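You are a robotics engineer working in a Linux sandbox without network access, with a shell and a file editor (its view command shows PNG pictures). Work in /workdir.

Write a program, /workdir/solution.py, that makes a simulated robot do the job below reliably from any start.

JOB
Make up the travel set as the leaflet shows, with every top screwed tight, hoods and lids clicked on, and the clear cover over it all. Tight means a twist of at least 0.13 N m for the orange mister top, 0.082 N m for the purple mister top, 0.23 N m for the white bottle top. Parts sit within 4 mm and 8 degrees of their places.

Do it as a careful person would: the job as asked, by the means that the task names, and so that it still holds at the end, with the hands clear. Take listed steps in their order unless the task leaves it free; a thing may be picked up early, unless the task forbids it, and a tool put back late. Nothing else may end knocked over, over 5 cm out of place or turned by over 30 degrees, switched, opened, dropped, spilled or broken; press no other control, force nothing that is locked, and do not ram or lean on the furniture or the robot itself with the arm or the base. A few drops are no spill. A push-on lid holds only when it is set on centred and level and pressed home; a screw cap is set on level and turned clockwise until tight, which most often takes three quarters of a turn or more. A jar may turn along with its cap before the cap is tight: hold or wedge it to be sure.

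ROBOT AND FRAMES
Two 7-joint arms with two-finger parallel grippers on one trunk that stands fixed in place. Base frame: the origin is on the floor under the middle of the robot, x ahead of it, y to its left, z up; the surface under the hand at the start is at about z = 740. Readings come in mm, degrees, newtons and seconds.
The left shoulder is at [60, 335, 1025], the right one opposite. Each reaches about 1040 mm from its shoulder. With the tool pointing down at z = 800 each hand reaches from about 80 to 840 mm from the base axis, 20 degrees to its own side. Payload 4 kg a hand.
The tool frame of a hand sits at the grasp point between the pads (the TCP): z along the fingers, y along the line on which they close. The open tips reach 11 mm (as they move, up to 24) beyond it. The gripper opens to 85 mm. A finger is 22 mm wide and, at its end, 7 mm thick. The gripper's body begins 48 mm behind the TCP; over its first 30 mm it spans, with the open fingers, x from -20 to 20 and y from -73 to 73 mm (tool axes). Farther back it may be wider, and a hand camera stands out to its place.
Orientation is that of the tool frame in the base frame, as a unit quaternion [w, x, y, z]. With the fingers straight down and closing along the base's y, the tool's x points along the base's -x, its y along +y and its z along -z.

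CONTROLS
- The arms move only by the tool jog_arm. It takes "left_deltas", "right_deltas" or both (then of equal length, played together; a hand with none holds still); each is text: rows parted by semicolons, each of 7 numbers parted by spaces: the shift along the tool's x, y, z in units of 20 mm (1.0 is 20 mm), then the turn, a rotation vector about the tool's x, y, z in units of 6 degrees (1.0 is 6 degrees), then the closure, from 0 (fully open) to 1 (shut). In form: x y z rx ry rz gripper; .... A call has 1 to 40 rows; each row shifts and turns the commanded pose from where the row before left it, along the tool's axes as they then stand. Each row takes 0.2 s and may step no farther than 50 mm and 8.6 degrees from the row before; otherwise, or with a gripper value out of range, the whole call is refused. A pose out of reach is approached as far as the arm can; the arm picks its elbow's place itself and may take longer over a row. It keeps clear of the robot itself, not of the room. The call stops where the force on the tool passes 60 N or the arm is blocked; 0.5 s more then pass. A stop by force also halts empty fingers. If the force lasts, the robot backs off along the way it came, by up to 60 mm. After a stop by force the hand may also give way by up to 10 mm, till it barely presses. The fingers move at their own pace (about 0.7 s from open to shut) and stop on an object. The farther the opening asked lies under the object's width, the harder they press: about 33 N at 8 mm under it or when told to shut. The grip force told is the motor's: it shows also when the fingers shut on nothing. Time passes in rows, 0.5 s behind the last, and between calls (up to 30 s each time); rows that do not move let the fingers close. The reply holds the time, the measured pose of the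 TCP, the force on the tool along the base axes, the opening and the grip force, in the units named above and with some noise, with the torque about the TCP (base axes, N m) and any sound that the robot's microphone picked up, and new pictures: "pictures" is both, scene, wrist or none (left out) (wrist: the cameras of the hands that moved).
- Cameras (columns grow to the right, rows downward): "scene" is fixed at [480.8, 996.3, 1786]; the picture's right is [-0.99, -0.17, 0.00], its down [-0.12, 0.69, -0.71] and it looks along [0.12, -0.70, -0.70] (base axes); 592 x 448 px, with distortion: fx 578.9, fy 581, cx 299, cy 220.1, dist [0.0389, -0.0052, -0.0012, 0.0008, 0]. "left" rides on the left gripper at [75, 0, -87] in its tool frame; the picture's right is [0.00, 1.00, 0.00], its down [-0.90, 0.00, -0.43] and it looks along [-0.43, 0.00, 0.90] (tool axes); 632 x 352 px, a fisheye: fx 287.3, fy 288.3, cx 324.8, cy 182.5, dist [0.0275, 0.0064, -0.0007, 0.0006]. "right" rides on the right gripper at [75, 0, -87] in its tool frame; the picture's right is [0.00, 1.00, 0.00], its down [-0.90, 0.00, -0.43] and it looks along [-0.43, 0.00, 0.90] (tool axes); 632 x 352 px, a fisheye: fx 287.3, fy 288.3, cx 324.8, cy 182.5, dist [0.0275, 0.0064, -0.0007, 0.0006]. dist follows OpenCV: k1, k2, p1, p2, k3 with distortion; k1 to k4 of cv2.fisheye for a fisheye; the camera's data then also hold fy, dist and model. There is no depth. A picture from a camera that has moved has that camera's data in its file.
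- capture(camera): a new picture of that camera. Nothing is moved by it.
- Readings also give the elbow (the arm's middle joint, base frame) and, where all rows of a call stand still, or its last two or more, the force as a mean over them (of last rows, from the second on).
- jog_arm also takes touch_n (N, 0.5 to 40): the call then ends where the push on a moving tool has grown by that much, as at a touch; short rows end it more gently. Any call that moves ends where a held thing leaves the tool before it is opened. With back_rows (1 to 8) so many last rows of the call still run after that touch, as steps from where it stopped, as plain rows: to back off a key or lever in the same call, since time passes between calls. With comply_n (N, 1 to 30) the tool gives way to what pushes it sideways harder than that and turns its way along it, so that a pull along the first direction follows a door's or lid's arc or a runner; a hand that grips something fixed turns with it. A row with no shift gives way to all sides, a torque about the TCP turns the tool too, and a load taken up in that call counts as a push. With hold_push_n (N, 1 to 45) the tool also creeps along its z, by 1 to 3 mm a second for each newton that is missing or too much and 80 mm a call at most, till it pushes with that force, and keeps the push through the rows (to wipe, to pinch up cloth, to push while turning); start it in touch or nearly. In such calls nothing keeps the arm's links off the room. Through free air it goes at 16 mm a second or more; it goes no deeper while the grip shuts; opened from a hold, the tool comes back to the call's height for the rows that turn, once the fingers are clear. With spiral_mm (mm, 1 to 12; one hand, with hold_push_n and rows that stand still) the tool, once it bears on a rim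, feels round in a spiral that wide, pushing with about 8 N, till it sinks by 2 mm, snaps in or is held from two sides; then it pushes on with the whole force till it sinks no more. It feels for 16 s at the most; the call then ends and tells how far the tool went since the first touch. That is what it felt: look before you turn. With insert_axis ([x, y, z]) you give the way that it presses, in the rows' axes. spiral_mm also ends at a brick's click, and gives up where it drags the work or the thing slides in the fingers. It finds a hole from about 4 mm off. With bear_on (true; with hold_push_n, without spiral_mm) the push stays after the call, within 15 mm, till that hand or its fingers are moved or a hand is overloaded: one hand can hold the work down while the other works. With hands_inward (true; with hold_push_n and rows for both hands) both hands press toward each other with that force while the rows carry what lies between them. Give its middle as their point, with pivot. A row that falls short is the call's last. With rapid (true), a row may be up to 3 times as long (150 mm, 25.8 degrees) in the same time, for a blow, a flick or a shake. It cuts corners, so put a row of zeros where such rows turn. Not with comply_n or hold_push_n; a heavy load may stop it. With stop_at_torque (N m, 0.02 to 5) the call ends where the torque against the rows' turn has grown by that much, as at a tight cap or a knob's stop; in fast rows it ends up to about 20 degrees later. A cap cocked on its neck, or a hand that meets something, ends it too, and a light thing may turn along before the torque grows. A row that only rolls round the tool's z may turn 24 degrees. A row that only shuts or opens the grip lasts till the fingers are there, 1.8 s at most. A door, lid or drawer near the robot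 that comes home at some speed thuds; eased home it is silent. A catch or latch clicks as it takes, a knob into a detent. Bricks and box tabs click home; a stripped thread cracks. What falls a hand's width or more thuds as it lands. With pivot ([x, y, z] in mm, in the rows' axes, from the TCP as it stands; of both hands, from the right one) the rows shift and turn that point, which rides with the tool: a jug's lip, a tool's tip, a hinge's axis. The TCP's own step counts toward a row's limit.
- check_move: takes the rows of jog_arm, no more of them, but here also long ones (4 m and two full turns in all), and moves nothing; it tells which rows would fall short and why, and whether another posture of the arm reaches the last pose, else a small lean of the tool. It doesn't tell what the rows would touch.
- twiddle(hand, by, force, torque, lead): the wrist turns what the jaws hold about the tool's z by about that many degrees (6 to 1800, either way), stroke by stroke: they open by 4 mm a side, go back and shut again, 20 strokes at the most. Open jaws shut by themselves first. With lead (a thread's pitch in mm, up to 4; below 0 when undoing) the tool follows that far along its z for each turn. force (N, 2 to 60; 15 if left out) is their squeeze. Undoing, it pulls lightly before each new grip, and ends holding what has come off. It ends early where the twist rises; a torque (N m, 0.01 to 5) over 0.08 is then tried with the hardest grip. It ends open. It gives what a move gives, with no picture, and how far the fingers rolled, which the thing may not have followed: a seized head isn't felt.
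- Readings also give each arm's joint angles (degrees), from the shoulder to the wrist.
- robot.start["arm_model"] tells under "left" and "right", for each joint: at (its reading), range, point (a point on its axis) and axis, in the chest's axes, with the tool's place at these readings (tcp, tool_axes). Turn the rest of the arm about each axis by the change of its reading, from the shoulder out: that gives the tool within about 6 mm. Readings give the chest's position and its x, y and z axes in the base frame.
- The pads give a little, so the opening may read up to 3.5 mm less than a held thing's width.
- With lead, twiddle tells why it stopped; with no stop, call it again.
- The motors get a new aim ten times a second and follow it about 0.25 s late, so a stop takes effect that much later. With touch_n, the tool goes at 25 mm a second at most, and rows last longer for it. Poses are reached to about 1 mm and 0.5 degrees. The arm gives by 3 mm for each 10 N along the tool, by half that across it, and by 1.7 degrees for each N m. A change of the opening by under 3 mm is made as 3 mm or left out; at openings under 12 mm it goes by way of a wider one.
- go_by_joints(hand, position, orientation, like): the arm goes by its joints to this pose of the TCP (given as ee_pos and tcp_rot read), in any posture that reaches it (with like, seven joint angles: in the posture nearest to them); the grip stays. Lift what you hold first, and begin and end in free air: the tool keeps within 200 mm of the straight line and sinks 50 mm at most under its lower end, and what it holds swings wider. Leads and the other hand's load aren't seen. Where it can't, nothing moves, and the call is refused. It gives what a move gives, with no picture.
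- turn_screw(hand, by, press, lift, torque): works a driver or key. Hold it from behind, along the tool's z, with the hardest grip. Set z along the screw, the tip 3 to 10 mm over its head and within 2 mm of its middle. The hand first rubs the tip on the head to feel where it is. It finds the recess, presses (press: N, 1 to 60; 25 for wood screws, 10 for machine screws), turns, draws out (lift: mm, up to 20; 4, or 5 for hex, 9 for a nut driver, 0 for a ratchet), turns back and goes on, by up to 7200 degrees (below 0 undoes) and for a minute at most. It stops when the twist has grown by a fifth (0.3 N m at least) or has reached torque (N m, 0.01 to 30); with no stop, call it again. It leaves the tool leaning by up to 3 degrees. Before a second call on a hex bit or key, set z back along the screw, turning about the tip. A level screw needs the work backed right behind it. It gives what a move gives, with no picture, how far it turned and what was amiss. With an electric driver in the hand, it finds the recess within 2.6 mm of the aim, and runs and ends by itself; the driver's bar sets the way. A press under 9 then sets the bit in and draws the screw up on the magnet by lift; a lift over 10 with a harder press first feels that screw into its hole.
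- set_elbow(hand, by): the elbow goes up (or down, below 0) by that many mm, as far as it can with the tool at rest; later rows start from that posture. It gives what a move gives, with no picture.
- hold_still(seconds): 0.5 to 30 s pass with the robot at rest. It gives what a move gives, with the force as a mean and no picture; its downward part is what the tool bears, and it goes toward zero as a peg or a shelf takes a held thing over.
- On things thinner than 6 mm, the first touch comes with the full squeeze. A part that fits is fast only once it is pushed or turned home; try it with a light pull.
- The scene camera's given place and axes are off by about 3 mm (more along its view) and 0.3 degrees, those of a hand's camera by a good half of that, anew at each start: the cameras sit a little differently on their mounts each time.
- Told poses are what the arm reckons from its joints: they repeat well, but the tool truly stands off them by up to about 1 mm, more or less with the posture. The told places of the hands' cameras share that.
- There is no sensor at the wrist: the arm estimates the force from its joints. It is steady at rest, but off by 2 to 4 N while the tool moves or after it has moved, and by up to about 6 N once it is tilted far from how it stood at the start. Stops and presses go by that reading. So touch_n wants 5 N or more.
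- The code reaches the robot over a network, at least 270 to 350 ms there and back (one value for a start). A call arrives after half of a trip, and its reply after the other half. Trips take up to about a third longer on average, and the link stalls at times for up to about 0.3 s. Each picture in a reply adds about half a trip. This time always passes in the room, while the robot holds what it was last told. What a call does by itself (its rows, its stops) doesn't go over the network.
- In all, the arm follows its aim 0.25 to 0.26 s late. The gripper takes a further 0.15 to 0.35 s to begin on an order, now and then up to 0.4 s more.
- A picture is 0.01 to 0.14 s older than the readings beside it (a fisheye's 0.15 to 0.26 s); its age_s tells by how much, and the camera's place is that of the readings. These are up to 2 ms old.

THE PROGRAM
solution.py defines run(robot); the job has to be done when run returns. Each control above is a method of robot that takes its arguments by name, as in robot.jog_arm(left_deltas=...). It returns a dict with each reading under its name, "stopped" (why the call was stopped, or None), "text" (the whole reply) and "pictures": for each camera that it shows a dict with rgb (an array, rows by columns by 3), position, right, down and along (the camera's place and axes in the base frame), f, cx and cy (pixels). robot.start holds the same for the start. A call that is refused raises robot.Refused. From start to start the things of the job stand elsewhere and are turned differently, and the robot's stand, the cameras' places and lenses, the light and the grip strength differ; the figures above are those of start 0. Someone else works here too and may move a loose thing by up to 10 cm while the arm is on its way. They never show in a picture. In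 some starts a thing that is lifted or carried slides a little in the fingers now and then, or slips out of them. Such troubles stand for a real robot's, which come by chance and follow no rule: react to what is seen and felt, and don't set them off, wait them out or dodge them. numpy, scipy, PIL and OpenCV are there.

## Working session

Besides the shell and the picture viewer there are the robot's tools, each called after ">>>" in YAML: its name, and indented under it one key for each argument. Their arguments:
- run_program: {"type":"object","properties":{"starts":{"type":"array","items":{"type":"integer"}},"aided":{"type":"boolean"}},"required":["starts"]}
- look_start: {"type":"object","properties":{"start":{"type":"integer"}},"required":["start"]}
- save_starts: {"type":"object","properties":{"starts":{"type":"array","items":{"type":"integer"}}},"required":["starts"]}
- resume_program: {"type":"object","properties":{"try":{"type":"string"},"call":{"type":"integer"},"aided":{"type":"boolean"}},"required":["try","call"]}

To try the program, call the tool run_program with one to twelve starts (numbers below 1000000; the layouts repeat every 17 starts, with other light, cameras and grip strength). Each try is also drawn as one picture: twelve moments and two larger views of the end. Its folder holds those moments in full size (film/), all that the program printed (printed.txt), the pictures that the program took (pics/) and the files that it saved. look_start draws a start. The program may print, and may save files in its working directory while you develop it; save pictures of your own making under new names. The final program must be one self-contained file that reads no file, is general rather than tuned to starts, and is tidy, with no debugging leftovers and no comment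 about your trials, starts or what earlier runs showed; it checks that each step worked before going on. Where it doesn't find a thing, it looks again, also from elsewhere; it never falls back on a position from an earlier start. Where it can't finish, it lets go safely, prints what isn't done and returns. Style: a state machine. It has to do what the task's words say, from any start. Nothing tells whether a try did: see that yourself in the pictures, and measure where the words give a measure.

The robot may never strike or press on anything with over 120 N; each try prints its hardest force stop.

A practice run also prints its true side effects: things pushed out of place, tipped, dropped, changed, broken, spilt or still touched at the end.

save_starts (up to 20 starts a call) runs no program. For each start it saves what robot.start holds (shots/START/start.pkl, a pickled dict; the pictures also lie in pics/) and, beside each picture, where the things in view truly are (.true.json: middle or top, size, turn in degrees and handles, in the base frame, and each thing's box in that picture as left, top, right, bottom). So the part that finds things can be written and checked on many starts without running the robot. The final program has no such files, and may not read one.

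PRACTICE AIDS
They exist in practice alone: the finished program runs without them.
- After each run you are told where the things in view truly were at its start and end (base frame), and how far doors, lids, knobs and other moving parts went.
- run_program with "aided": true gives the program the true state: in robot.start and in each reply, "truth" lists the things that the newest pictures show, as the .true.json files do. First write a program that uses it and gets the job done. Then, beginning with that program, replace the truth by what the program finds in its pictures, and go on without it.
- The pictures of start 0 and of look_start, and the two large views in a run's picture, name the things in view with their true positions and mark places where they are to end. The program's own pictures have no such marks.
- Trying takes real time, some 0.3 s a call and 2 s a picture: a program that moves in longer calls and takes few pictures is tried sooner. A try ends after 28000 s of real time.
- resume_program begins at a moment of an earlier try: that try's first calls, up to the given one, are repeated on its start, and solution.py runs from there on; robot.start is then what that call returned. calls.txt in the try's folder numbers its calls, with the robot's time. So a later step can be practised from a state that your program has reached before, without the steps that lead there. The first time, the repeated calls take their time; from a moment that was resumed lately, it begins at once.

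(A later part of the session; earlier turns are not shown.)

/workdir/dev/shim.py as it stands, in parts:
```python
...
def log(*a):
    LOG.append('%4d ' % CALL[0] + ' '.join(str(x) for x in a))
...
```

>>> run_program:
  starts: [1,3,4,15,16,17,19,20,22,23,24,25]
  aided: true

```text
start 1: the program ran to its end; ended at 2464 s after 932 calls; force stops 0; side effects: none; picture: runs/042_start1/film.png
truly, at the start (base frame, mm): travel case middle [713.0, 46.0, 755.0], turned -96.0 degrees; mister bottle middle [645.0, -159.0, 785.0], turned -83.0 degrees; mister bottle middle [616.0, -243.0, 785.0], turned -84.0 degrees; green squeeze bottle middle [571.0, 35.0, 783.0], turned -71.0 degrees; yellow squeeze bottle middle [578.0, -119.0, 783.0], turned -103.0 degrees; pink squeeze bottle middle [537.0, -49.0, 783.0], turned -62.0 degrees; cream pot middle [531.0, 207.0, 755.0], turned -91.0 degrees; cream pot middle [585.0, 116.0, 755.0], turned -109.0 degrees; travel funnel middle [586.0, 323.0, 767.0], turned -105.0 degrees; dropper middle [712.0, -365.0, 788.0], turned -94.0 degrees; cream spatula middle [715.0, -315.0, 785.0], turned -94.0 degrees; case cover middle [675.0, 445.0, 806.0], turned -3.0 degrees; orange mister top middle [719.0, -250.0, 803.0], turned -94.0 degrees; purple mister top middle [722.0, -195.0, 803.0], turned -94.0 degrees; purple mister hood middle [650.0, -367.0, 752.0], turned -116.0 degrees; white bottle top middle [553.0, -199.0, 751.0], turned -74.0 degrees
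truly, at the end (base frame, mm): travel case middle [714.0, 43.0, 755.0], turned -95.0 degrees; mister bottle middle [756.0, 159.0, 793.0], turned -71.0 degrees; mister bottle middle [750.0, 99.0, 793.0], turned -32.0 degrees; green squeeze bottle middle [745.0, 40.0, 791.0], turned -70.0 degrees; yellow squeeze bottle middle [739.0, -20.0, 791.0], turned -92.0 degrees; pink squeeze bottle middle [733.0, -79.0, 791.0], turned -62.0 degrees; cream pot middle [687.0, 92.0, 773.0], turned -64.0 degrees; cream pot middle [693.0, 157.0, 773.0], turned -96.0 degrees; travel funnel middle [680.0, 24.0, 785.0], turned -134.0 degrees; dropper middle [675.0, -34.0, 790.0], turned 59.0 degrees; cream spatula middle [670.0, -79.0, 787.0], turned -95.0 degrees; case cover middle [713.0, 43.0, 827.0], turned -95.0 degrees; orange mister top middle [756.0, 159.0, 809.0], turned -170.0 degrees; orange mister hood middle [756.0, 159.0, 854.0], turned -41.0 degrees; purple mister top middle [750.0, 99.0, 809.0], turned -160.0 degrees; purple mister hood middle [750.0, 99.0, 854.0], turned -80.0 degrees
left | 0 | cpu 96

start 3: the program ran to its end; ended at 2519 s after 1012 calls; force stops 0; side effects: none; picture: runs/042_start3/film.png
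truly, at the start (base frame, mm): travel case middle [731.0, 25.0, 755.0], turned -87.0 degrees; mister bottle middle [708.0, -186.0, 785.0], turned -92.0 degrees; mister bottle middle [617.0, -233.0, 785.0], turned -125.0 degrees; green squeeze bottle middle [590.0, 23.0, 783.0], turned -90.0 degrees; yellow squeeze bottle middle [576.0, -127.0, 783.0], turned -101.0 degrees; pink squeeze bottle middle [558.0, -54.0, 783.0], turned -63.0 degrees; cream pot middle [565.0, 207.0, 755.0], turned -110.0 degrees; cream pot middle [586.0, 112.0, 755.0], turned -86.0 degrees; travel funnel middle [561.0, 304.0, 767.0], turned -74.0 degrees; dropper middle [773.0, -372.0, 788.0], turned -99.0 degrees; cream spatula middle [781.0, -323.0, 785.0], turned -99.0 degrees; case cover middle [687.0, 430.0, 806.0], turned 4.0 degrees; orange mister top middle [792.0, -259.0, 803.0], turned -99.0 degrees; orange mister hood middle [597.0, -318.0, 752.0], turned -115.0 degrees; purple mister top middle [800.0, -205.0, 803.0], turned -99.0 degrees; purple mister hood middle [556.0, -374.0, 752.0], turned -121.0 degrees
truly, at the end (base frame, mm): travel case middle [734.0, 24.0, 755.0], turned -87.0 degrees; mister bottle middle [759.0, 145.0, 793.0], turned -102.0 degrees; mister bottle middle [763.0, 84.0, 793.0], turned -105.0 degrees; green squeeze bottle middle [765.0, 25.0, 791.0], turned -119.0 degrees; yellow squeeze bottle middle [767.0, -35.0, 791.0], turned -122.0 degrees; pink squeeze bottle middle [770.0, -96.0, 791.0], turned -89.0 degrees; cream pot middle [701.0, 68.0, 773.0], turned -134.0 degrees; cream pot middle [698.0, 133.0, 773.0], turned -79.0 degrees; travel funnel middle [705.0, 0.0, 785.0], turned -131.0 degrees; dropper middle [707.0, -57.0, 790.0],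 turned -73.0 degrees; cream spatula middle [709.0, -102.0, 787.0], turned -87.0 degrees; case cover middle [734.0, 23.0, 827.0], turned -88.0 degrees; orange mister top middle [759.0, 145.0, 809.0], turned 165.0 degrees; purple mister top middle [763.0, 84.0, 809.0], turned -169.0 degrees; purple mister hood middle [763.0, 84.0, 854.0], turned -31.0 degrees; white bottle top middle [765.0, 25.0, 832.0], turned -41.0 degrees
left | 0 | cpu 84

start 4: the program ran to its end; ended at 3218 s after 1185 calls; force stops 0; side effects: kit funnel on the floor; picture: runs/042_start4/film.png
truly, at the start (base frame, mm): travel case middle [721.0, 49.0, 755.0], turned -97.0 degrees; mister bottle middle [680.0, -155.0, 785.0], turned -94.0 degrees; mister bottle middle [625.0, -159.0, 785.0], turned -86.0 degrees; green squeeze bottle middle [543.0, 35.0, 783.0], turned -102.0 degrees; yellow squeeze bottle middle [580.0, -87.0, 783.0], turned -78.0 degrees; pink squeeze bottle middle [565.0, -25.0, 783.0], turned -88.0 degrees; cream pot middle [550.0, 208.0, 755.0], turned -103.0 degrees; cream pot middle [578.0, 137.0, 755.0], turned -104.0 degrees; travel funnel middle [551.0, 278.0, 767.0], turned -85.0 degrees; dropper middle [769.0, -368.0, 788.0], turned -92.0 degrees; cream spatula middle [771.0, -318.0, 785.0], turned -92.0 degrees; case cover middle [741.0, 430.0, 806.0], turned -16.0 degrees; orange mister top middle [774.0, -253.0, 803.0], turned -92.0 degrees; orange mister hood middle [669.0, -244.0, 752.0], turned -128.0 degrees; purple mister top middle [776.0, -198.0, 803.0], turned -92.0 degrees; purple mister hood middle [649.0, -360.0, 752.0], turned -116.0 degrees
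truly, at the end (base frame, mm): travel case middle [723.0, 51.0, 755.0], turned -96.0 degrees; mister bottle middle [767.0, 167.0, 793.0], turned -114.0 degrees; mister bottle middle [761.0, 107.0, 793.0], turned -39.0 degrees; green squeeze bottle middle [754.0, 48.0, 791.0], turned -97.0 degrees; yellow squeeze bottle middle [747.0, -12.0, 791.0], turned -72.0 degrees; pink squeeze bottle middle [741.0, -72.0, 791.0], turned -83.0 degrees; cream pot middle [697.0, 100.0, 773.0], turned -109.0 degrees; cream pot middle [705.0, 165.0, 773.0], turned -97.0 degrees; travel funnel middle [503.0, 759.0, 14.0], turned 167.0 degrees; dropper middle [684.0, -25.0, 790.0], turned -63.0 degrees; cream spatula middle [740.0, -242.0, 744.0], turned -4.0 degrees; case cover middle [753.0, 452.0, 806.0], turned -21.0 degrees; orange mister top middle [767.0, 167.0, 809.0], turned 151.0 degrees; orange mister hood middle [767.0, 167.0, 854.0], turned -98.0 degrees; purple mister top middle [761.0, 107.0, 809.0], turned -160.0 degrees; purple mister hood middle [761.0, 107.0, 854.0], turned -81.0 degrees
left | 0 | cpu 235

start 15: the program ran to its end; ended at 4371 s after 1914 calls; force stops 0; side effects: none; picture: runs/042_start15/film.png
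truly, at the start (base frame, mm): travel case middle [733.0, 24.0, 755.0], turned -91.0 degrees; mister bottle middle [621.0, -185.0, 785.0], turned -86.0 degrees; mister bottle middle [638.0, -258.0, 785.0], turned -89.0 degrees; green squeeze bottle middle [549.0, 34.0, 783.0], turned -94.0 degrees; yellow squeeze bottle middle [557.0, -133.0, 783.0], turned -55.0 degrees; pink squeeze bottle middle [620.0, 11.0, 783.0], turned -100.0 degrees; cream pot middle [598.0, 182.0, 755.0], turned -83.0 degrees; cream pot middle [610.0, 108.0, 755.0], turned -94.0 degrees; travel funnel middle [545.0, 265.0, 767.0], turned -128.0 degrees; dropper middle [712.0, -379.0, 788.0], turned -119.0 degrees; cream spatula middle [736.0, -335.0, 785.0], turned -119.0 degrees; case cover middle [713.0, 425.0, 806.0], turned 3.0 degrees; orange mister top middle [767.0, -278.0, 803.0], turned -119.0 degrees; orange mister hood middle [578.0, -293.0, 752.0], turned -89.0 degrees; purple mister top middle [793.0, -230.0, 803.0], turned -119.0 degrees; purple mister hood middle [560.0, -378.0, 752.0], turned -83.0 degrees
truly, at the end (base frame, mm): travel case middle [737.0, 29.0, 755.0], turned -91.0 degrees; mister bottle middle [772.0, 149.0, 793.0], turned -67.0 degrees; mister bottle middle [769.0, 88.0, 793.0], turned -59.0 degrees; green squeeze bottle middle [767.0, 28.0, 791.0], turned -96.0 degrees; yellow squeeze bottle middle [766.0, -32.0, 791.0], turned -11.0 degrees; pink squeeze bottle middle [764.0, -92.0, 791.0], turned -121.0 degrees; cream pot middle [707.0, 75.0, 773.0], turned -106.0 degrees; cream pot middle [708.0, 141.0, 773.0], turned -89.0 degrees; travel funnel middle [555.0, 21.0, 767.0], turned -87.0 degrees; dropper middle [705.0, -49.0, 791.0], turned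 -91.0 degrees; cream spatula middle [702.0, -96.0, 787.0], turned -91.0 degrees; case cover middle [715.0, 439.0, 806.0], turned 0.0 degrees; orange mister top middle [772.0, 149.0, 809.0], turned 170.0 degrees; orange mister hood middle [718.0, -5.0, 770.0], turned -131.0 degrees; purple mister top middle [769.0, 88.0, 809.0], turned 100.0 degrees; purple mister hood middle [769.0, 88.0, 854.0], turned -7.0 degrees
left | 0 | cpu 207

start 16: the program ran to its end; ended at 2544 s after 1058 calls; force stops 0; side effects: none; picture: runs/042_start16/film.png
truly, at the start (base frame, mm): travel case middle [723.0, 38.0, 755.0], turned -86.0 degrees; mister bottle middle [659.0, -161.0, 785.0], turned -85.0 degrees; mister bottle middle [654.0, -216.0, 785.0], turned -80.0 degrees; green squeeze bottle middle [551.0, 42.0, 783.0], turned -109.0 degrees; yellow squeeze bottle middle [552.0, -118.0, 783.0], turned -111.0 degrees; pink squeeze bottle middle [526.0, -30.0, 783.0], turned -77.0 degrees; cream pot middle [548.0, 188.0, 755.0], turned -74.0 degrees; cream pot middle [557.0, 112.0, 755.0], turned -111.0 degrees; travel funnel middle [548.0, 297.0, 767.0], turned -77.0 degrees; dropper middle [806.0, -379.0, 788.0], turned -62.0 degrees; cream spatula middle [783.0, -335.0, 785.0], turned -62.0 degrees; case cover middle [698.0, 420.0, 806.0], turned 1.0 degrees; orange mister top middle [752.0, -277.0, 803.0], turned -62.0 degrees; orange mister hood middle [647.0, -272.0, 752.0], turned -108.0 degrees; purple mister top middle [726.0, -229.0, 803.0], turned -62.0 degrees; purple mister hood middle [646.0, -333.0, 752.0], turned -96.0 degrees
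truly, at the end (base frame, mm): travel case middle [729.0, 37.0, 755.0], turned -85.0 degrees; mister bottle middle [749.0, 159.0, 793.0], turned -41.0 degrees; mister bottle middle [754.0, 99.0, 793.0], turned -60.0 degrees; green squeeze bottle middle [760.0, 40.0, 791.0], turned -141.0 degrees; yellow squeeze bottle middle [766.0, -20.0, 791.0], turned -141.0 degrees; pink squeeze bottle middle [771.0, -80.0, 791.0], turned -111.0 degrees; cream pot middle [688.0, 146.0, 773.0], turned -74.0 degrees; cream pot middle [694.0, 81.0, 773.0], turned -120.0 degrees; travel funnel middle [701.0, 13.0, 785.0], turned -115.0 degrees; dropper middle [706.0, -45.0, 790.0], turned -34.0 degrees; cream spatula middle [710.0, -90.0, 787.0], turned -85.0 degrees; case cover middle [729.0, 37.0, 827.0], turned -85.0 degrees; orange mister top middle [749.0, 159.0, 809.0], turned -144.0 degrees; orange mister hood middle [749.0, 159.0, 854.0], turned -76.0 degrees; purple mister top middle [754.0, 99.0, 809.0], turned -130.0 degrees; purple mister hood middle [754.0, 99.0, 854.0], turned -63.0 degrees
left | 0 | cpu 85

start 17: the program ran to its end; ended at 2717 s after 1100 calls; force stops 0; side effects: none; picture: runs/042_start17/film.png
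truly, at the start (base frame, mm): travel case middle [733.0, 34.0, 755.0], turned -96.0 degrees; mister bottle middle [632.0, -172.0, 785.0], turned -102.0 degrees; mister bottle middle [641.0, -237.0, 785.0], turned -86.0 degrees; green squeeze bottle middle [606.0, 38.0, 783.0], turned -95.0 degrees; yellow squeeze bottle middle [536.0, -132.0, 783.0], turned -110.0 degrees; pink squeeze bottle middle [565.0, -18.0, 783.0], turned -95.0 degrees; cream pot middle [584.0, 211.0, 755.0], turned -81.0 degrees; cream pot middle [543.0, 115.0, 755.0], turned -74.0 degrees; travel funnel middle [563.0, 290.0, 767.0], turned -107.0 degrees; dropper middle [725.0, -347.0, 788.0], turned -114.0 degrees; cream spatula middle [746.0, -301.0, 785.0], turned -114.0 degrees; case cover middle [734.0, 432.0, 806.0], turned -3.0 degrees; orange mister top middle [773.0, -242.0, 803.0], turned -114.0 degrees; orange mister hood middle [652.0, -306.0, 752.0], turned -89.0 degrees; purple mister top middle [796.0, -192.0, 803.0], turned -114.0 degrees; purple mister hood middle [581.0, -367.0, 752.0], turned -70.0 degrees
truly, at the end (base frame, mm): travel case middle [735.0, 35.0, 755.0], turned -95.0 degrees; mister bottle middle [776.0, 151.0, 793.0], turned -74.0 degrees; mister bottle middle [770.0, 91.0, 793.0], turned -38.0 degrees; green squeeze bottle middle [766.0, 32.0, 791.0], turned -40.0 degrees; yellow squeeze bottle middle [760.0, -28.0, 791.0], turned -62.0 degrees; pink squeeze bottle middle [755.0, -88.0, 791.0], turned -92.0 degrees; cream pot middle [714.0, 149.0, 773.0], turned -84.0 degrees; cream pot middle [708.0, 83.0, 773.0], turned -54.0 degrees; travel funnel middle [702.0, 16.0, 785.0], turned -130.0 degrees; dropper middle [697.0, -42.0, 790.0],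 turned -91.0 degrees; cream spatula middle [693.0, -86.0, 787.0], turned -95.0 degrees; case cover middle [750.0, 476.0, 806.0], turned -6.0 degrees; orange mister top middle [776.0, 151.0, 809.0], turned -179.0 degrees; orange mister hood middle [776.0, 151.0, 854.0], turned -58.0 degrees; purple mister top middle [770.0, 91.0, 809.0], turned 176.0 degrees; purple mister hood middle [770.0, 91.0, 854.0], turned -74.0 degrees
left | 0 | cpu 141

start 19: the program ran to its end; ended at 2021 s after 866 calls; force stops 9, the hardest at 80 N; side effects: kit bottle2 is still touched; kit bottle2 cap is still touched; picture: runs/042_start19/film.png
truly, at the start (base frame, mm): travel case middle [730.0, 35.0, 755.0], turned -82.0 degrees; mister bottle middle [611.0, -186.0, 785.0], turned -87.0 degrees; mister bottle middle [629.0, -254.0, 785.0], turned -85.0 degrees; green squeeze bottle middle [538.0, 29.0, 783.0], turned -101.0 degrees; yellow squeeze bottle middle [557.0, -123.0, 783.0], turned -97.0 degrees; pink squeeze bottle middle [557.0, -42.0, 783.0], turned -106.0 degrees; cream pot middle [552.0, 196.0, 755.0], turned -84.0 degrees; cream pot middle [565.0, 109.0, 755.0], turned -69.0 degrees; travel funnel middle [554.0, 273.0, 767.0], turned -87.0 degrees; dropper middle [724.0, -345.0, 788.0], turned -112.0 degrees; cream spatula middle [743.0, -299.0, 785.0], turned -112.0 degrees; case cover middle [720.0, 443.0, 806.0], turned 7.0 degrees; orange mister top middle [767.0, -238.0, 803.0], turned -112.0 degrees; orange mister hood middle [569.0, -254.0, 752.0], turned -90.0 degrees; purple mister top middle [788.0, -187.0, 803.0], turned -112.0 degrees; purple mister hood middle [654.0, -327.0, 752.0], turned -114.0 degrees
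truly, at the end (base frame, mm): travel case middle [712.0, -50.0, 755.0], turned -95.0 degrees; mister bottle middle [754.0, 67.0, 793.0], turned -72.0 degrees; mister bottle middle [749.0, 7.0, 793.0], turned -78.0 degrees; green squeeze bottle middle [744.0, -53.0, 791.0], turned 90.0 degrees; yellow squeeze bottle middle [738.0, -112.0, 791.0], turned -101.0 degrees; pink squeeze bottle middle [719.0, -177.0, 799.0], turned -105.0 degrees; cream pot middle [552.0, 196.0, 755.0], turned -84.0 degrees; cream pot middle [564.0, 109.0, 755.0], turned -69.0 degrees; travel funnel middle [554.0, 273.0, 767.0], turned -87.0 degrees; dropper middle [717.0, -406.0, 789.0], turned -106.0 degrees; cream spatula middle [733.0, -356.0, 785.0], turned -106.0 degrees; case cover middle [720.0, 443.0, 806.0], turned 7.0 degrees; orange mister top middle [754.0, 67.0, 809.0], turned 174.0 degrees; orange mister hood middle [754.0, 67.0, 854.0], turned -52.0 degrees; purple mister top middle [749.0, 7.0, 809.0], turned 164.0 degrees; purple mister hood middle [749.0, 7.0, 854.0], turned -86.0 degrees
left | 9 | cpu 88

start 20: the program ran to its end; ended at 2808 s after 1115 calls; force stops 0; side effects: none; picture: runs/042_start20/film.png
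truly, at the start (base frame, mm): travel case middle [731.0, 25.0, 755.0], turned -87.0 degrees; mister bottle middle [708.0, -186.0, 785.0], turned -92.0 degrees; mister bottle middle [617.0, -233.0, 785.0], turned -125.0 degrees; green squeeze bottle middle [590.0, 23.0, 783.0], turned -90.0 degrees; yellow squeeze bottle middle [576.0, -127.0, 783.0], turned -101.0 degrees; pink squeeze bottle middle [558.0, -54.0, 783.0], turned -63.0 degrees; cream pot middle [565.0, 207.0, 755.0], turned -110.0 degrees; cream pot middle [586.0, 112.0, 755.0], turned -86.0 degrees; travel funnel middle [561.0, 304.0, 767.0], turned -74.0 degrees; dropper middle [773.0, -372.0, 788.0], turned -99.0 degrees; cream spatula middle [781.0, -323.0, 785.0], turned -99.0 degrees; case cover middle [687.0, 430.0, 806.0], turned 4.0 degrees; orange mister top middle [792.0, -259.0, 803.0], turned -99.0 degrees; orange mister hood middle [597.0, -318.0, 752.0], turned -115.0 degrees; purple mister top middle [800.0, -205.0, 803.0], turned -99.0 degrees; purple mister hood middle [556.0, -374.0, 752.0], turned -121.0 degrees
truly, at the end (base frame, mm): travel case middle [732.0, 28.0, 755.0], turned -87.0 degrees; mister bottle middle [757.0, 149.0, 793.0], turned -70.0 degrees; mister bottle middle [759.0, 90.0, 793.0], turned -102.0 degrees; green squeeze bottle middle [763.0, 29.0, 791.0], turned -115.0 degrees; yellow squeeze bottle middle [767.0, -31.0, 791.0], turned -113.0 degrees; pink squeeze bottle middle [769.0, -91.0, 791.0], turned -146.0 degrees; cream pot middle [698.0, 72.0, 773.0], turned -135.0 degrees; cream pot middle [696.0, 137.0, 773.0], turned -80.0 degrees; travel funnel middle [703.0, 4.0, 785.0], turned -131.0 degrees; dropper middle [706.0, -54.0, 790.0],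 turned -73.0 degrees; cream spatula middle [708.0, -99.0, 787.0], turned -87.0 degrees; case cover middle [733.0, 27.0, 827.0], turned -87.0 degrees; orange mister top middle [757.0, 149.0, 809.0], turned 123.0 degrees; purple mister top middle [759.0, 90.0, 809.0], turned -165.0 degrees; purple mister hood middle [759.0, 90.0, 854.0], turned -45.0 degrees; white bottle top middle [763.0, 29.0, 832.0], turned -136.0 degrees
left | 0 | cpu 133

start 22: the program ran to its end; ended at 2758 s after 1025 calls; force stops 0; side effects: none; picture: runs/042_start22/film.png
truly, at the start (base frame, mm): travel case middle [729.0, 42.0, 755.0], turned -96.0 degrees; mister bottle middle [610.0, -110.0, 785.0], turned -82.0 degrees; mister bottle middle [651.0, -228.0, 785.0], turned -65.0 degrees; green squeeze bottle middle [595.0, 80.0, 783.0], turned -96.0 degrees; yellow squeeze bottle middle [537.0, -98.0, 783.0], turned -124.0 degrees; pink squeeze bottle middle [569.0, -9.0, 783.0], turned -59.0 degrees; cream pot middle [536.0, 197.0, 755.0], turned -78.0 degrees; cream pot middle [603.0, 144.0, 755.0], turned -105.0 degrees; travel funnel middle [567.0, 276.0, 767.0], turned -86.0 degrees; dropper middle [751.0, -391.0, 788.0], turned -79.0 degrees; cream spatula middle [742.0, -342.0, 785.0], turned -79.0 degrees; case cover middle [667.0, 423.0, 806.0], turned 2.0 degrees; orange mister top middle [729.0, -278.0, 803.0], turned -79.0 degrees; orange mister hood middle [566.0, -297.0, 752.0], turned -107.0 degrees; purple mister top middle [718.0, -224.0, 803.0], turned -79.0 degrees; purple mister hood middle [635.0, -391.0, 752.0], turned -106.0 degrees
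truly, at the end (base frame, mm): travel case middle [730.0, 41.0, 755.0], turned -96.0 degrees; mister bottle middle [767.0, 99.0, 793.0], turned -2.0 degrees; mister bottle middle [772.0, 157.0, 793.0], turned -42.0 degrees; green squeeze bottle middle [761.0, 39.0, 791.0], turned -99.0 degrees; yellow squeeze bottle middle [756.0, -21.0, 791.0], turned -91.0 degrees; pink squeeze bottle middle [749.0, -82.0, 791.0], turned -92.0 degrees; cream pot middle [703.0, 89.0, 773.0], turned -78.0 degrees; cream pot middle [710.0, 155.0, 773.0], turned -97.0 degrees; travel funnel middle [697.0, 22.0, 785.0], turned -105.0 degrees; dropper middle [692.0, -35.0, 790.0], turned -49.0 degrees; cream spatula middle [687.0, -80.0, 787.0], turned -95.0 degrees; case cover middle [729.0, 40.0, 827.0], turned -96.0 degrees; orange mister top middle [772.0, 157.0, 809.0], turned -31.0 degrees; orange mister hood middle [772.0, 157.0, 854.0], turned -68.0 degrees; purple mister top middle [767.0, 99.0, 809.0], turned -151.0 degrees; purple mister hood middle [767.0, 99.0, 854.0], turned -70.0 degrees
left | 0 | cpu 183

start 23: the program ran to its end; ended at 3295 s after 1266 calls; force stops 0; side effects: kit mister1 hood on the floor; kit bottle1 cap on the floor; picture: runs/042_start23/film.png
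truly, at the start (base frame, mm): travel case middle [703.0, 33.0, 755.0], turned -85.0 degrees; mister bottle middle [657.0, -184.0, 785.0], turned -106.0 degrees; mister bottle middle [641.0, -245.0, 785.0], turned -121.0 degrees; green squeeze bottle middle [567.0, 25.0, 783.0], turned -100.0 degrees; yellow squeeze bottle middle [573.0, -126.0, 783.0], turned -60.0 degrees; pink squeeze bottle middle [521.0, -55.0, 783.0], turned -86.0 degrees; cream pot middle [549.0, 204.0, 755.0], turned -125.0 degrees; cream pot middle [581.0, 116.0, 755.0], turned -85.0 degrees; travel funnel middle [577.0, 276.0, 767.0], turned -83.0 degrees; dropper middle [724.0, -354.0, 788.0], turned -92.0 degrees; cream spatula middle [726.0, -304.0, 785.0], turned -92.0 degrees; case cover middle [673.0, 421.0, 806.0], turned -11.0 degrees; orange mister top middle [728.0, -239.0, 803.0], turned -92.0 degrees; orange mister hood middle [658.0, -297.0, 752.0], turned -79.0 degrees; purple mister top middle [730.0, -184.0, 803.0], turned -92.0 degrees; purple mister hood middle [542.0, -343.0, 752.0], turned -107.0 degrees
truly, at the end (base frame, mm): travel case middle [701.0, 33.0, 755.0], turned -85.0 degrees; mister bottle middle [721.0, 156.0, 793.0], turned -61.0 degrees; mister bottle middle [726.0, 95.0, 793.0], turned -99.0 degrees; green squeeze bottle middle [731.0, 35.0, 791.0], turned -130.0 degrees; yellow squeeze bottle middle [737.0, -24.0, 791.0], turned -67.0 degrees; pink squeeze bottle middle [743.0, -84.0, 791.0], turned -92.0 degrees; cream pot middle [665.0, 77.0, 773.0], turned -141.0 degrees; cream pot middle [660.0, 142.0, 773.0], turned -80.0 degrees; travel funnel middle [672.0, 9.0, 785.0], turned 79.0 degrees; dropper middle [677.0, -49.0, 790.0], turned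 -66.0 degrees; cream spatula middle [681.0, -94.0, 787.0], turned -85.0 degrees; case cover middle [676.0, 430.0, 806.0], turned -12.0 degrees; orange mister top middle [721.0, 156.0, 809.0], turned -152.0 degrees; orange mister hood middle [721.0, 156.0, 854.0], turned -46.0 degrees; purple mister top middle [726.0, 95.0, 809.0], turned -161.0 degrees; white bottle top middle [731.0, 35.0, 832.0], turned -147.0 degrees
left | 0 | cpu 207

start 24: the program ran to its end; ended at 2984 s after 1122 calls; force stops 1, the hardest at 60 N; side effects: none; picture: runs/042_start24/film.png
truly, at the start (base frame, mm): travel case middle [737.0, 54.0, 755.0], turned -99.0 degrees; mister bottle middle [609.0, -158.0, 785.0], turned -94.0 degrees; mister bottle middle [626.0, -222.0, 785.0], turned -108.0 degrees; green squeeze bottle middle [598.0, 33.0, 783.0], turned -109.0 degrees; yellow squeeze bottle middle [550.0, -133.0, 783.0], turned -98.0 degrees; pink squeeze bottle middle [598.0, -47.0, 783.0], turned -108.0 degrees; cream pot middle [532.0, 190.0, 755.0], turned -97.0 degrees; cream pot middle [590.0, 99.0, 755.0], turned -82.0 degrees; travel funnel middle [543.0, 252.0, 767.0], turned -90.0 degrees; dropper middle [757.0, -338.0, 788.0], turned -74.0 degrees; cream spatula middle [744.0, -290.0, 785.0], turned -74.0 degrees; case cover middle [790.0, 397.0, 806.0], turned -1.0 degrees; orange mister top middle [726.0, -227.0, 803.0], turned -74.0 degrees; orange mister hood middle [634.0, -285.0, 752.0], turned -100.0 degrees; purple mister top middle [712.0, -174.0, 803.0], turned -74.0 degrees; purple mister hood middle [747.0, -397.0, 752.0], turned -92.0 degrees
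truly, at the end (base frame, mm): travel case middle [739.0, 55.0, 755.0], turned -99.0 degrees; mister bottle middle [788.0, 169.0, 793.0], turned -83.0 degrees; mister bottle middle [778.0, 109.0, 793.0], turned -97.0 degrees; green squeeze bottle middle [662.0, 116.0, 758.0], turned -10.0 degrees; yellow squeeze bottle middle [108.0, -241.0, 18.0], turned 112.0 degrees; pink squeeze bottle middle [751.0, -69.0, 791.0], turned -115.0 degrees; cream pot middle [715.0, 106.0, 773.0], turned 136.0 degrees; cream pot middle [725.0, 171.0, 773.0], turned -67.0 degrees; travel funnel middle [706.0, 38.0, 785.0], turned -112.0 degrees; dropper middle [696.0, -20.0, 790.0], turned -48.0 degrees; cream spatula middle [689.0, -64.0, 787.0], turned -98.0 degrees; case cover middle [796.0, 416.0, 806.0], turned -2.0 degrees; orange mister top middle [788.0, 169.0, 809.0], turned -150.0 degrees; orange mister hood middle [788.0, 169.0, 854.0], turned -66.0 degrees; purple mister top middle [778.0, 109.0, 809.0], turned -177.0 degrees; purple mister hood middle [778.0, 109.0, 854.0], turned -75.0 degrees
left | 0 | cpu 321

start 25: the program ran to its end; ended at 4150 s after 1453 calls; force stops 2, the hardest at 105 N; side effects: none; picture: runs/042_start25/film.png
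truly, at the start (base frame, mm): travel case middle [673.0, 38.0, 755.0], turned -91.0 degrees; mister bottle middle [674.0, -182.0, 785.0], turned -86.0 degrees; mister bottle middle [641.0, -251.0, 785.0], turned -88.0 degrees; green squeeze bottle middle [562.0, 24.0, 783.0], turned -96.0 degrees; yellow squeeze bottle middle [528.0, -110.0, 783.0], turned -79.0 degrees; pink squeeze bottle middle [558.0, -42.0, 783.0], turned -100.0 degrees; cream pot middle [561.0, 195.0, 755.0], turned -93.0 degrees; cream pot middle [531.0, 113.0, 755.0], turned -107.0 degrees; travel funnel middle [542.0, 279.0, 767.0], turned -81.0 degrees; dropper middle [760.0, -350.0, 788.0], turned -115.0 degrees; cream spatula middle [781.0, -305.0, 785.0], turned -115.0 degrees; case cover middle [743.0, 419.0, 806.0], turned -2.0 degrees; orange mister top middle [808.0, -246.0, 803.0], turned -115.0 degrees; orange mister hood middle [676.0, -304.0, 752.0], turned -69.0 degrees; purple mister top middle [831.0, -196.0, 803.0], turned -115.0 degrees; purple mister hood middle [655.0, -385.0, 752.0], turned -98.0 degrees
truly, at the end (base frame, mm): travel case middle [675.0, 36.0, 755.0], turned -91.0 degrees; mister bottle middle [629.0, -142.0, 757.0], turned -99.0 degrees; mister bottle middle [708.0, 156.0, 793.0], turned -60.0 degrees; green squeeze bottle middle [691.0, -159.0, 764.0], turned -14.0 degrees; yellow squeeze bottle middle [705.0, -25.0, 791.0], turned -79.0 degrees; pink squeeze bottle middle [705.0, -84.0, 791.0], turned -118.0 degrees; cream pot middle [646.0, 149.0, 773.0], turned -95.0 degrees; cream pot middle [645.0, 83.0, 773.0], turned -113.0 degrees; travel funnel middle [643.0, 16.0, 785.0], turned -120.0 degrees; dropper middle [643.0, -43.0, 790.0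], turned -86.0 degrees; cream spatula middle [643.0, -88.0, 787.0], turned -90.0 degrees; case cover middle [775.0, 491.0, 806.0], turned -20.0 degrees; orange mister top middle [708.0, 156.0, 809.0], turned -173.0 degrees; orange mister hood middle [708.0, 156.0, 854.0], turned -35.0 degrees; purple mister top middle [831.0, -196.0, 803.0], turned -115.0 degrees; purple mister hood middle [655.0, -385.0, 752.0], turned -98.0 degrees
left | 0 | cpu 516
```

```bash
cat > /workdir/dev/bang.sh <<'EOF'
# bang.sh RUN starts...
r=$1; shift; cd /workdir/runs
for s in "$@"; do echo "### $s: $(grep -h '!!' ${r}_start$s/log.txt | grep -v 'press_with_tips.* check$' | sed 's/!! //; s/TROUBLE //; s/stopped in row.*hand): //; s/ at well [0-9]*//; s/is where one seemed to be/there/; s/no hand has room or reach for the/NOROOM/; s/\[.*//' | cut -c1-85 | awk '{c=$1; $1=""; if ($0==p) n++; else {if (p!="") printf "%s%s%s |", pc, p, (n>1?" x" n:""); p=$0; pc=c; n=1}} END {print pc p (n>1?" x" n:"")}')"; done
EOF
bash /workdir/dev/bang.sh 042 1 3 4 15 16 17 19 20 22 23 24 25; grep -c "FAIL" /tmp/plan.txt; grep -c . /tmp/plan.txt; cat /tmp/fall[12].txt | grep -o "OK\|NOCHAIN\|NOWAY" | sort | uniq -c
```

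```text
### 1: 343 DROP 9 |610 DROP 12 |709 DROP 15 |766 DROP 16 |820 DROP 17
### 3: 322 DROP 8 |410 DROP 9 |555 DROP 10 |830 DROP 16 |902 DROP 18
### 4: 459 DROP 11 |481 choose NOROOM white bottle top x7 |613 GIVEUP white bottle top |705 DROP 15 |790 DROP 16 |812 choose NOROOM funnel |841 grip the fingers did not close on the funnel |862 inspect no funnel there x5 |948 GIVEUP funnel |975 DROP 17 |1028 DROP 18 |1050 choose NOROOM spatula x7 |1182 GIVEUP spatula
### 15: 92 DROP 3 |238 DROP 6 |373 insert the purple mister top does not go in |380 show purple mister top deliver |566 insert the purple mister top does not go in |573 show purple mister top deliver |767 insert the purple mister top does not go in |774 show purple mister top deliver |857 DROP 7 |879 inspect no orange hood there x6 |1011 choose NOROOM orange hood |1011 GIVEUP orange hood |1196 DROP 11 |1403 DROP 15 |1474 insert the funnel does not go in |1474 put_aside funnel deliver |1502 insert the funnel does not go in |1502 put_aside funnel deliver |1578 insert the funnel does not go in |1578 put_aside funnel deliver |1647 insert the funnel does not go in |1647 put_aside funnel deliver |1678 insert the left arm stopped: the arm was blocked; the commanded pose is now the |1678 put_aside funnel deliver |1746 insert the funnel does not go in |1746 put_aside funnel deliver |1773 insert the left arm stopped: the arm was blocked; the commanded pose is now the |1773 put_aside funnel deliver |1844 insert the funnel does not go in |1844 GIVEUP funnel |1844 put_aside funnel deliver
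### 16: 23 DROP 0 |246 insert the orange mister top does not go in |253 show orange mister top deliver |605 DROP 11 |720 DROP 12 |773 DROP 13 |825 DROP 14
### 17: 133 DROP 5 |398 DROP 9 |429 set_down the right arm stopped: the held thing left the tool; the commanded pose |596 GIVEUP white bottle top |785 aim the left arm stopped: the held thing left the tool; the commanded pose is no |898 DROP 17 |948 DROP 18 |1079 insert the spatula does not go in |1086 show spatula deliver
### 19: 46 DROP 1 |97 DROP 2 |457 approach something has been moved |810 screw the white bottle top is not on its bottle |848 aim the pink bottle is not in its well |848 put_aside white bottle top deliver |850 set_down the right arm stopped: the force on the tool passed its limit at 73 N ( |850 put_aside white bottle top deliver |852 set_down the right arm stopped: the force on the tool passed its limit at 75 N ( |852 put_aside white bottle top deliver |854 set_down the right arm stopped: the force on the tool passed its limit at 80 N ( |854 put_aside white bottle top deliver |856 set_down the right arm stopped: the force on the tool passed its limit at 76 N ( |856 put_aside white bottle top deliver |858 set_down the right arm stopped: the force on the tool passed its limit at 78 N ( |858 put_aside white bottle top deliver |860 set_down the right arm stopped: the force on the tool passed its limit at 76 N ( |860 GIVEUP white bottle top |860 put_aside white bottle top deliver |862 set_down the right arm stopped: the force on the tool passed its limit at 75 N ( |862 give_up the right arm stopped: the force on the tool passed its limit at 75 N (t |862 GIVEUP white bottle top |862 put_aside white bottle top deliver |864 set_down the right arm stopped: the force on the tool passed its limit at 76 N ( |864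 give_up the right arm stopped: the force on the tool passed its limit at 76 N (t |864 GIVEUP white bottle top |864 put_aside white bottle top deliver |866 set_down the right arm stopped: the force on the tool passed its limit at 78 N ( |866 give_up the right arm stopped: the force on the tool passed its limit at 78 N (t
### 20: 103 DROP 4 |173 DROP 5 |220 approach the orange mister top is not where it was seen |475 DROP 7 |903 DROP 14 |967 DROP 15
### 22: 23 DROP 0 |64 inspect no mister bottle there x2 |128 choose NOROOM mister bottle |292 DROP 5 |335 approach the orange mister top is not where it was seen |765 DROP 12 |814 DROP 13 |863 DROP 14
### 23: 334 DROP 8 |356 inspect no purple hood there x7 |485 GIVEUP purple hood |574 DROP 10 |595 inspect no white bottle top there |623 grip the hand touched something on its way down |652 grip the fingers did not close on the white bottle top |673 inspect no white bottle top there |700 grip the hand touched something on its way down |722 inspect no white bottle top there |748 grip the hand touched something on its way down |748 GIVEUP white bottle top |922 DROP 14 |1009 DROP 16 |1101 DROP 18 |1242 insert the spatula does not go in |1249 show spatula deliver
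### 24: 38 approach something has been moved |86 DROP 2 |107 choose NOROOM green bottle x7 |233 GIVEUP green bottle |258 DROP 3 |280 inspect no yellow bottle there x7 |412 GIVEUP yellow bottle |736 DROP 13 |799 approach the left arm stopped: the force on the tool passed its limit at 60 N (t |818 approach the left arm stopped: the arm was blocked (hand on something outside); |898 approach the funnel is not where it was seen |969 DROP 18 |1096 insert the spatula does not go in |1103 show spatula deliver
### 25: 22 aim the left arm stopped: the held thing left the tool; the commanded pose is no |73 approach the mister bottle is not where it was seen |94 inspect no mister bottle there |116 choose NOROOM mister bottle x2 |159 inspect no mister bottle there |181 choose NOROOM mister bottle x2 |396 check mister bottle review |410 grip the hand touched something on its way down |410 GIVEUP mister bottle |442 DROP 2 |470 grip the hand touched something on its way down x7 |639 GIVEUP green bottle |664 DROP 3 |784 approach something has been moved |842 DROP 10 |872 grip the hand touched something on its way down x2 |1098 DROP 14 |1165 grip the left arm stopped: the force on the tool passed its limit at 105 N (the |1191 grip the left arm stopped: the force on the tool passed its limit at 60 N (the r |1305 GIVEUP pot lid |1367 DROP 16
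0
17
      5 NOCHAIN
     19 NOWAY
    165 OK
```

```bash
cd /workdir; ls; wc -l dev/src/*; cat dev/mk.py; cat /tmp/f.sh; cat dev/bang.sh; ls runs | tail -30
```

```text
dev
pics
runs
shots
solution.py
start0
v
   144 dev/src/a_head.py
   233 dev/src/b_things.py
   173 dev/src/c_view.py
   480 dev/src/d_find.py
   251 dev/src/e_arm.py
   324 dev/src/f_plan.py
   482 dev/src/g_job.py
  2087 total
"""python dev/mk.py [stop=N] [one=1] [from=RUN:CALL] [extra=file] | final"""
import sys, glob, pickle
a = dict(x.split('=') for x in sys.argv[1:] if '=' in x)
src = ''.join(open(f).read() for f in sorted(glob.glob('/workdir/dev/src/[a-y]_*.py')))
if 'final' not in sys.argv:
    state = None
    if 'from' in a:
        run, call = a['from'].split(':'); st = pickle.load(open(glob.glob('/workdir/runs/' + run + '*/meta.pkl')[0], 'rb'))['states']
        state = (int(call), st[int(call)])
    if 'extra' in a: src += '\n' + open('/workdir/dev/' + a['extra']).read()
    src += '\nSTOP = %s; ONE_TROUBLE = %s; STATE = %r; SHOW = %s\n' % (a.get('stop', 99), a.get('one', 0), state, a.get('show', 6)) + open('/workdir/dev/shim.py').read()
open('/workdir/solution.py', 'w').write(src); compile(src, 's', 'exec')
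f () 
{ 
    awk -v a=$2 -v b=$3 '$1>=a && $1<=b' 041_start$1/log.txt | grep "$4" | sed 's/travel case[^;]*;//; s/np.float64//g; s/  */ /g' | cut -c1-${5:-230} | awk '{k=$0; sub(/^ *[0-9]+ */,"",k); if (k!=p) print; p=k}' | head -${6:-12}
}
# bang.sh RUN starts...
r=$1; shift; cd /workdir/runs
for s in "$@"; do echo "### $s: $(grep -h '!!' ${r}_start$s/log.txt | grep -v 'press_with_tips.* check$' | sed 's/!! //; s/TROUBLE //; s/stopped in row.*hand): //; s/ at well [0-9]*//; s/is where one seemed to be/there/; s/no hand has room or reach for the/NOROOM/; s/\[.*//' | cut -c1-85 | awk '{c=$1; $1=""; if ($0==p) n++; else {if (p!="") printf "%s%s%s |", pc, p, (n>1?" x" n:""); p=$0; pc=c; n=1}} END {print pc p (n>1?" x" n:"")}')"; done
040_start18
040_start19
040_start22
040_start24
040_start25
040_start3
041_start0
041_start10
041_start11
041_start12
041_start13
041_start14
041_start2
041_start5
041_start6
041_start7
041_start8
041_start9
042_start1
042_start15
042_start16
042_start17
042_start19
042_start20
042_start22
042_start23
042_start24
042_start25
042_start3
042_start4
```

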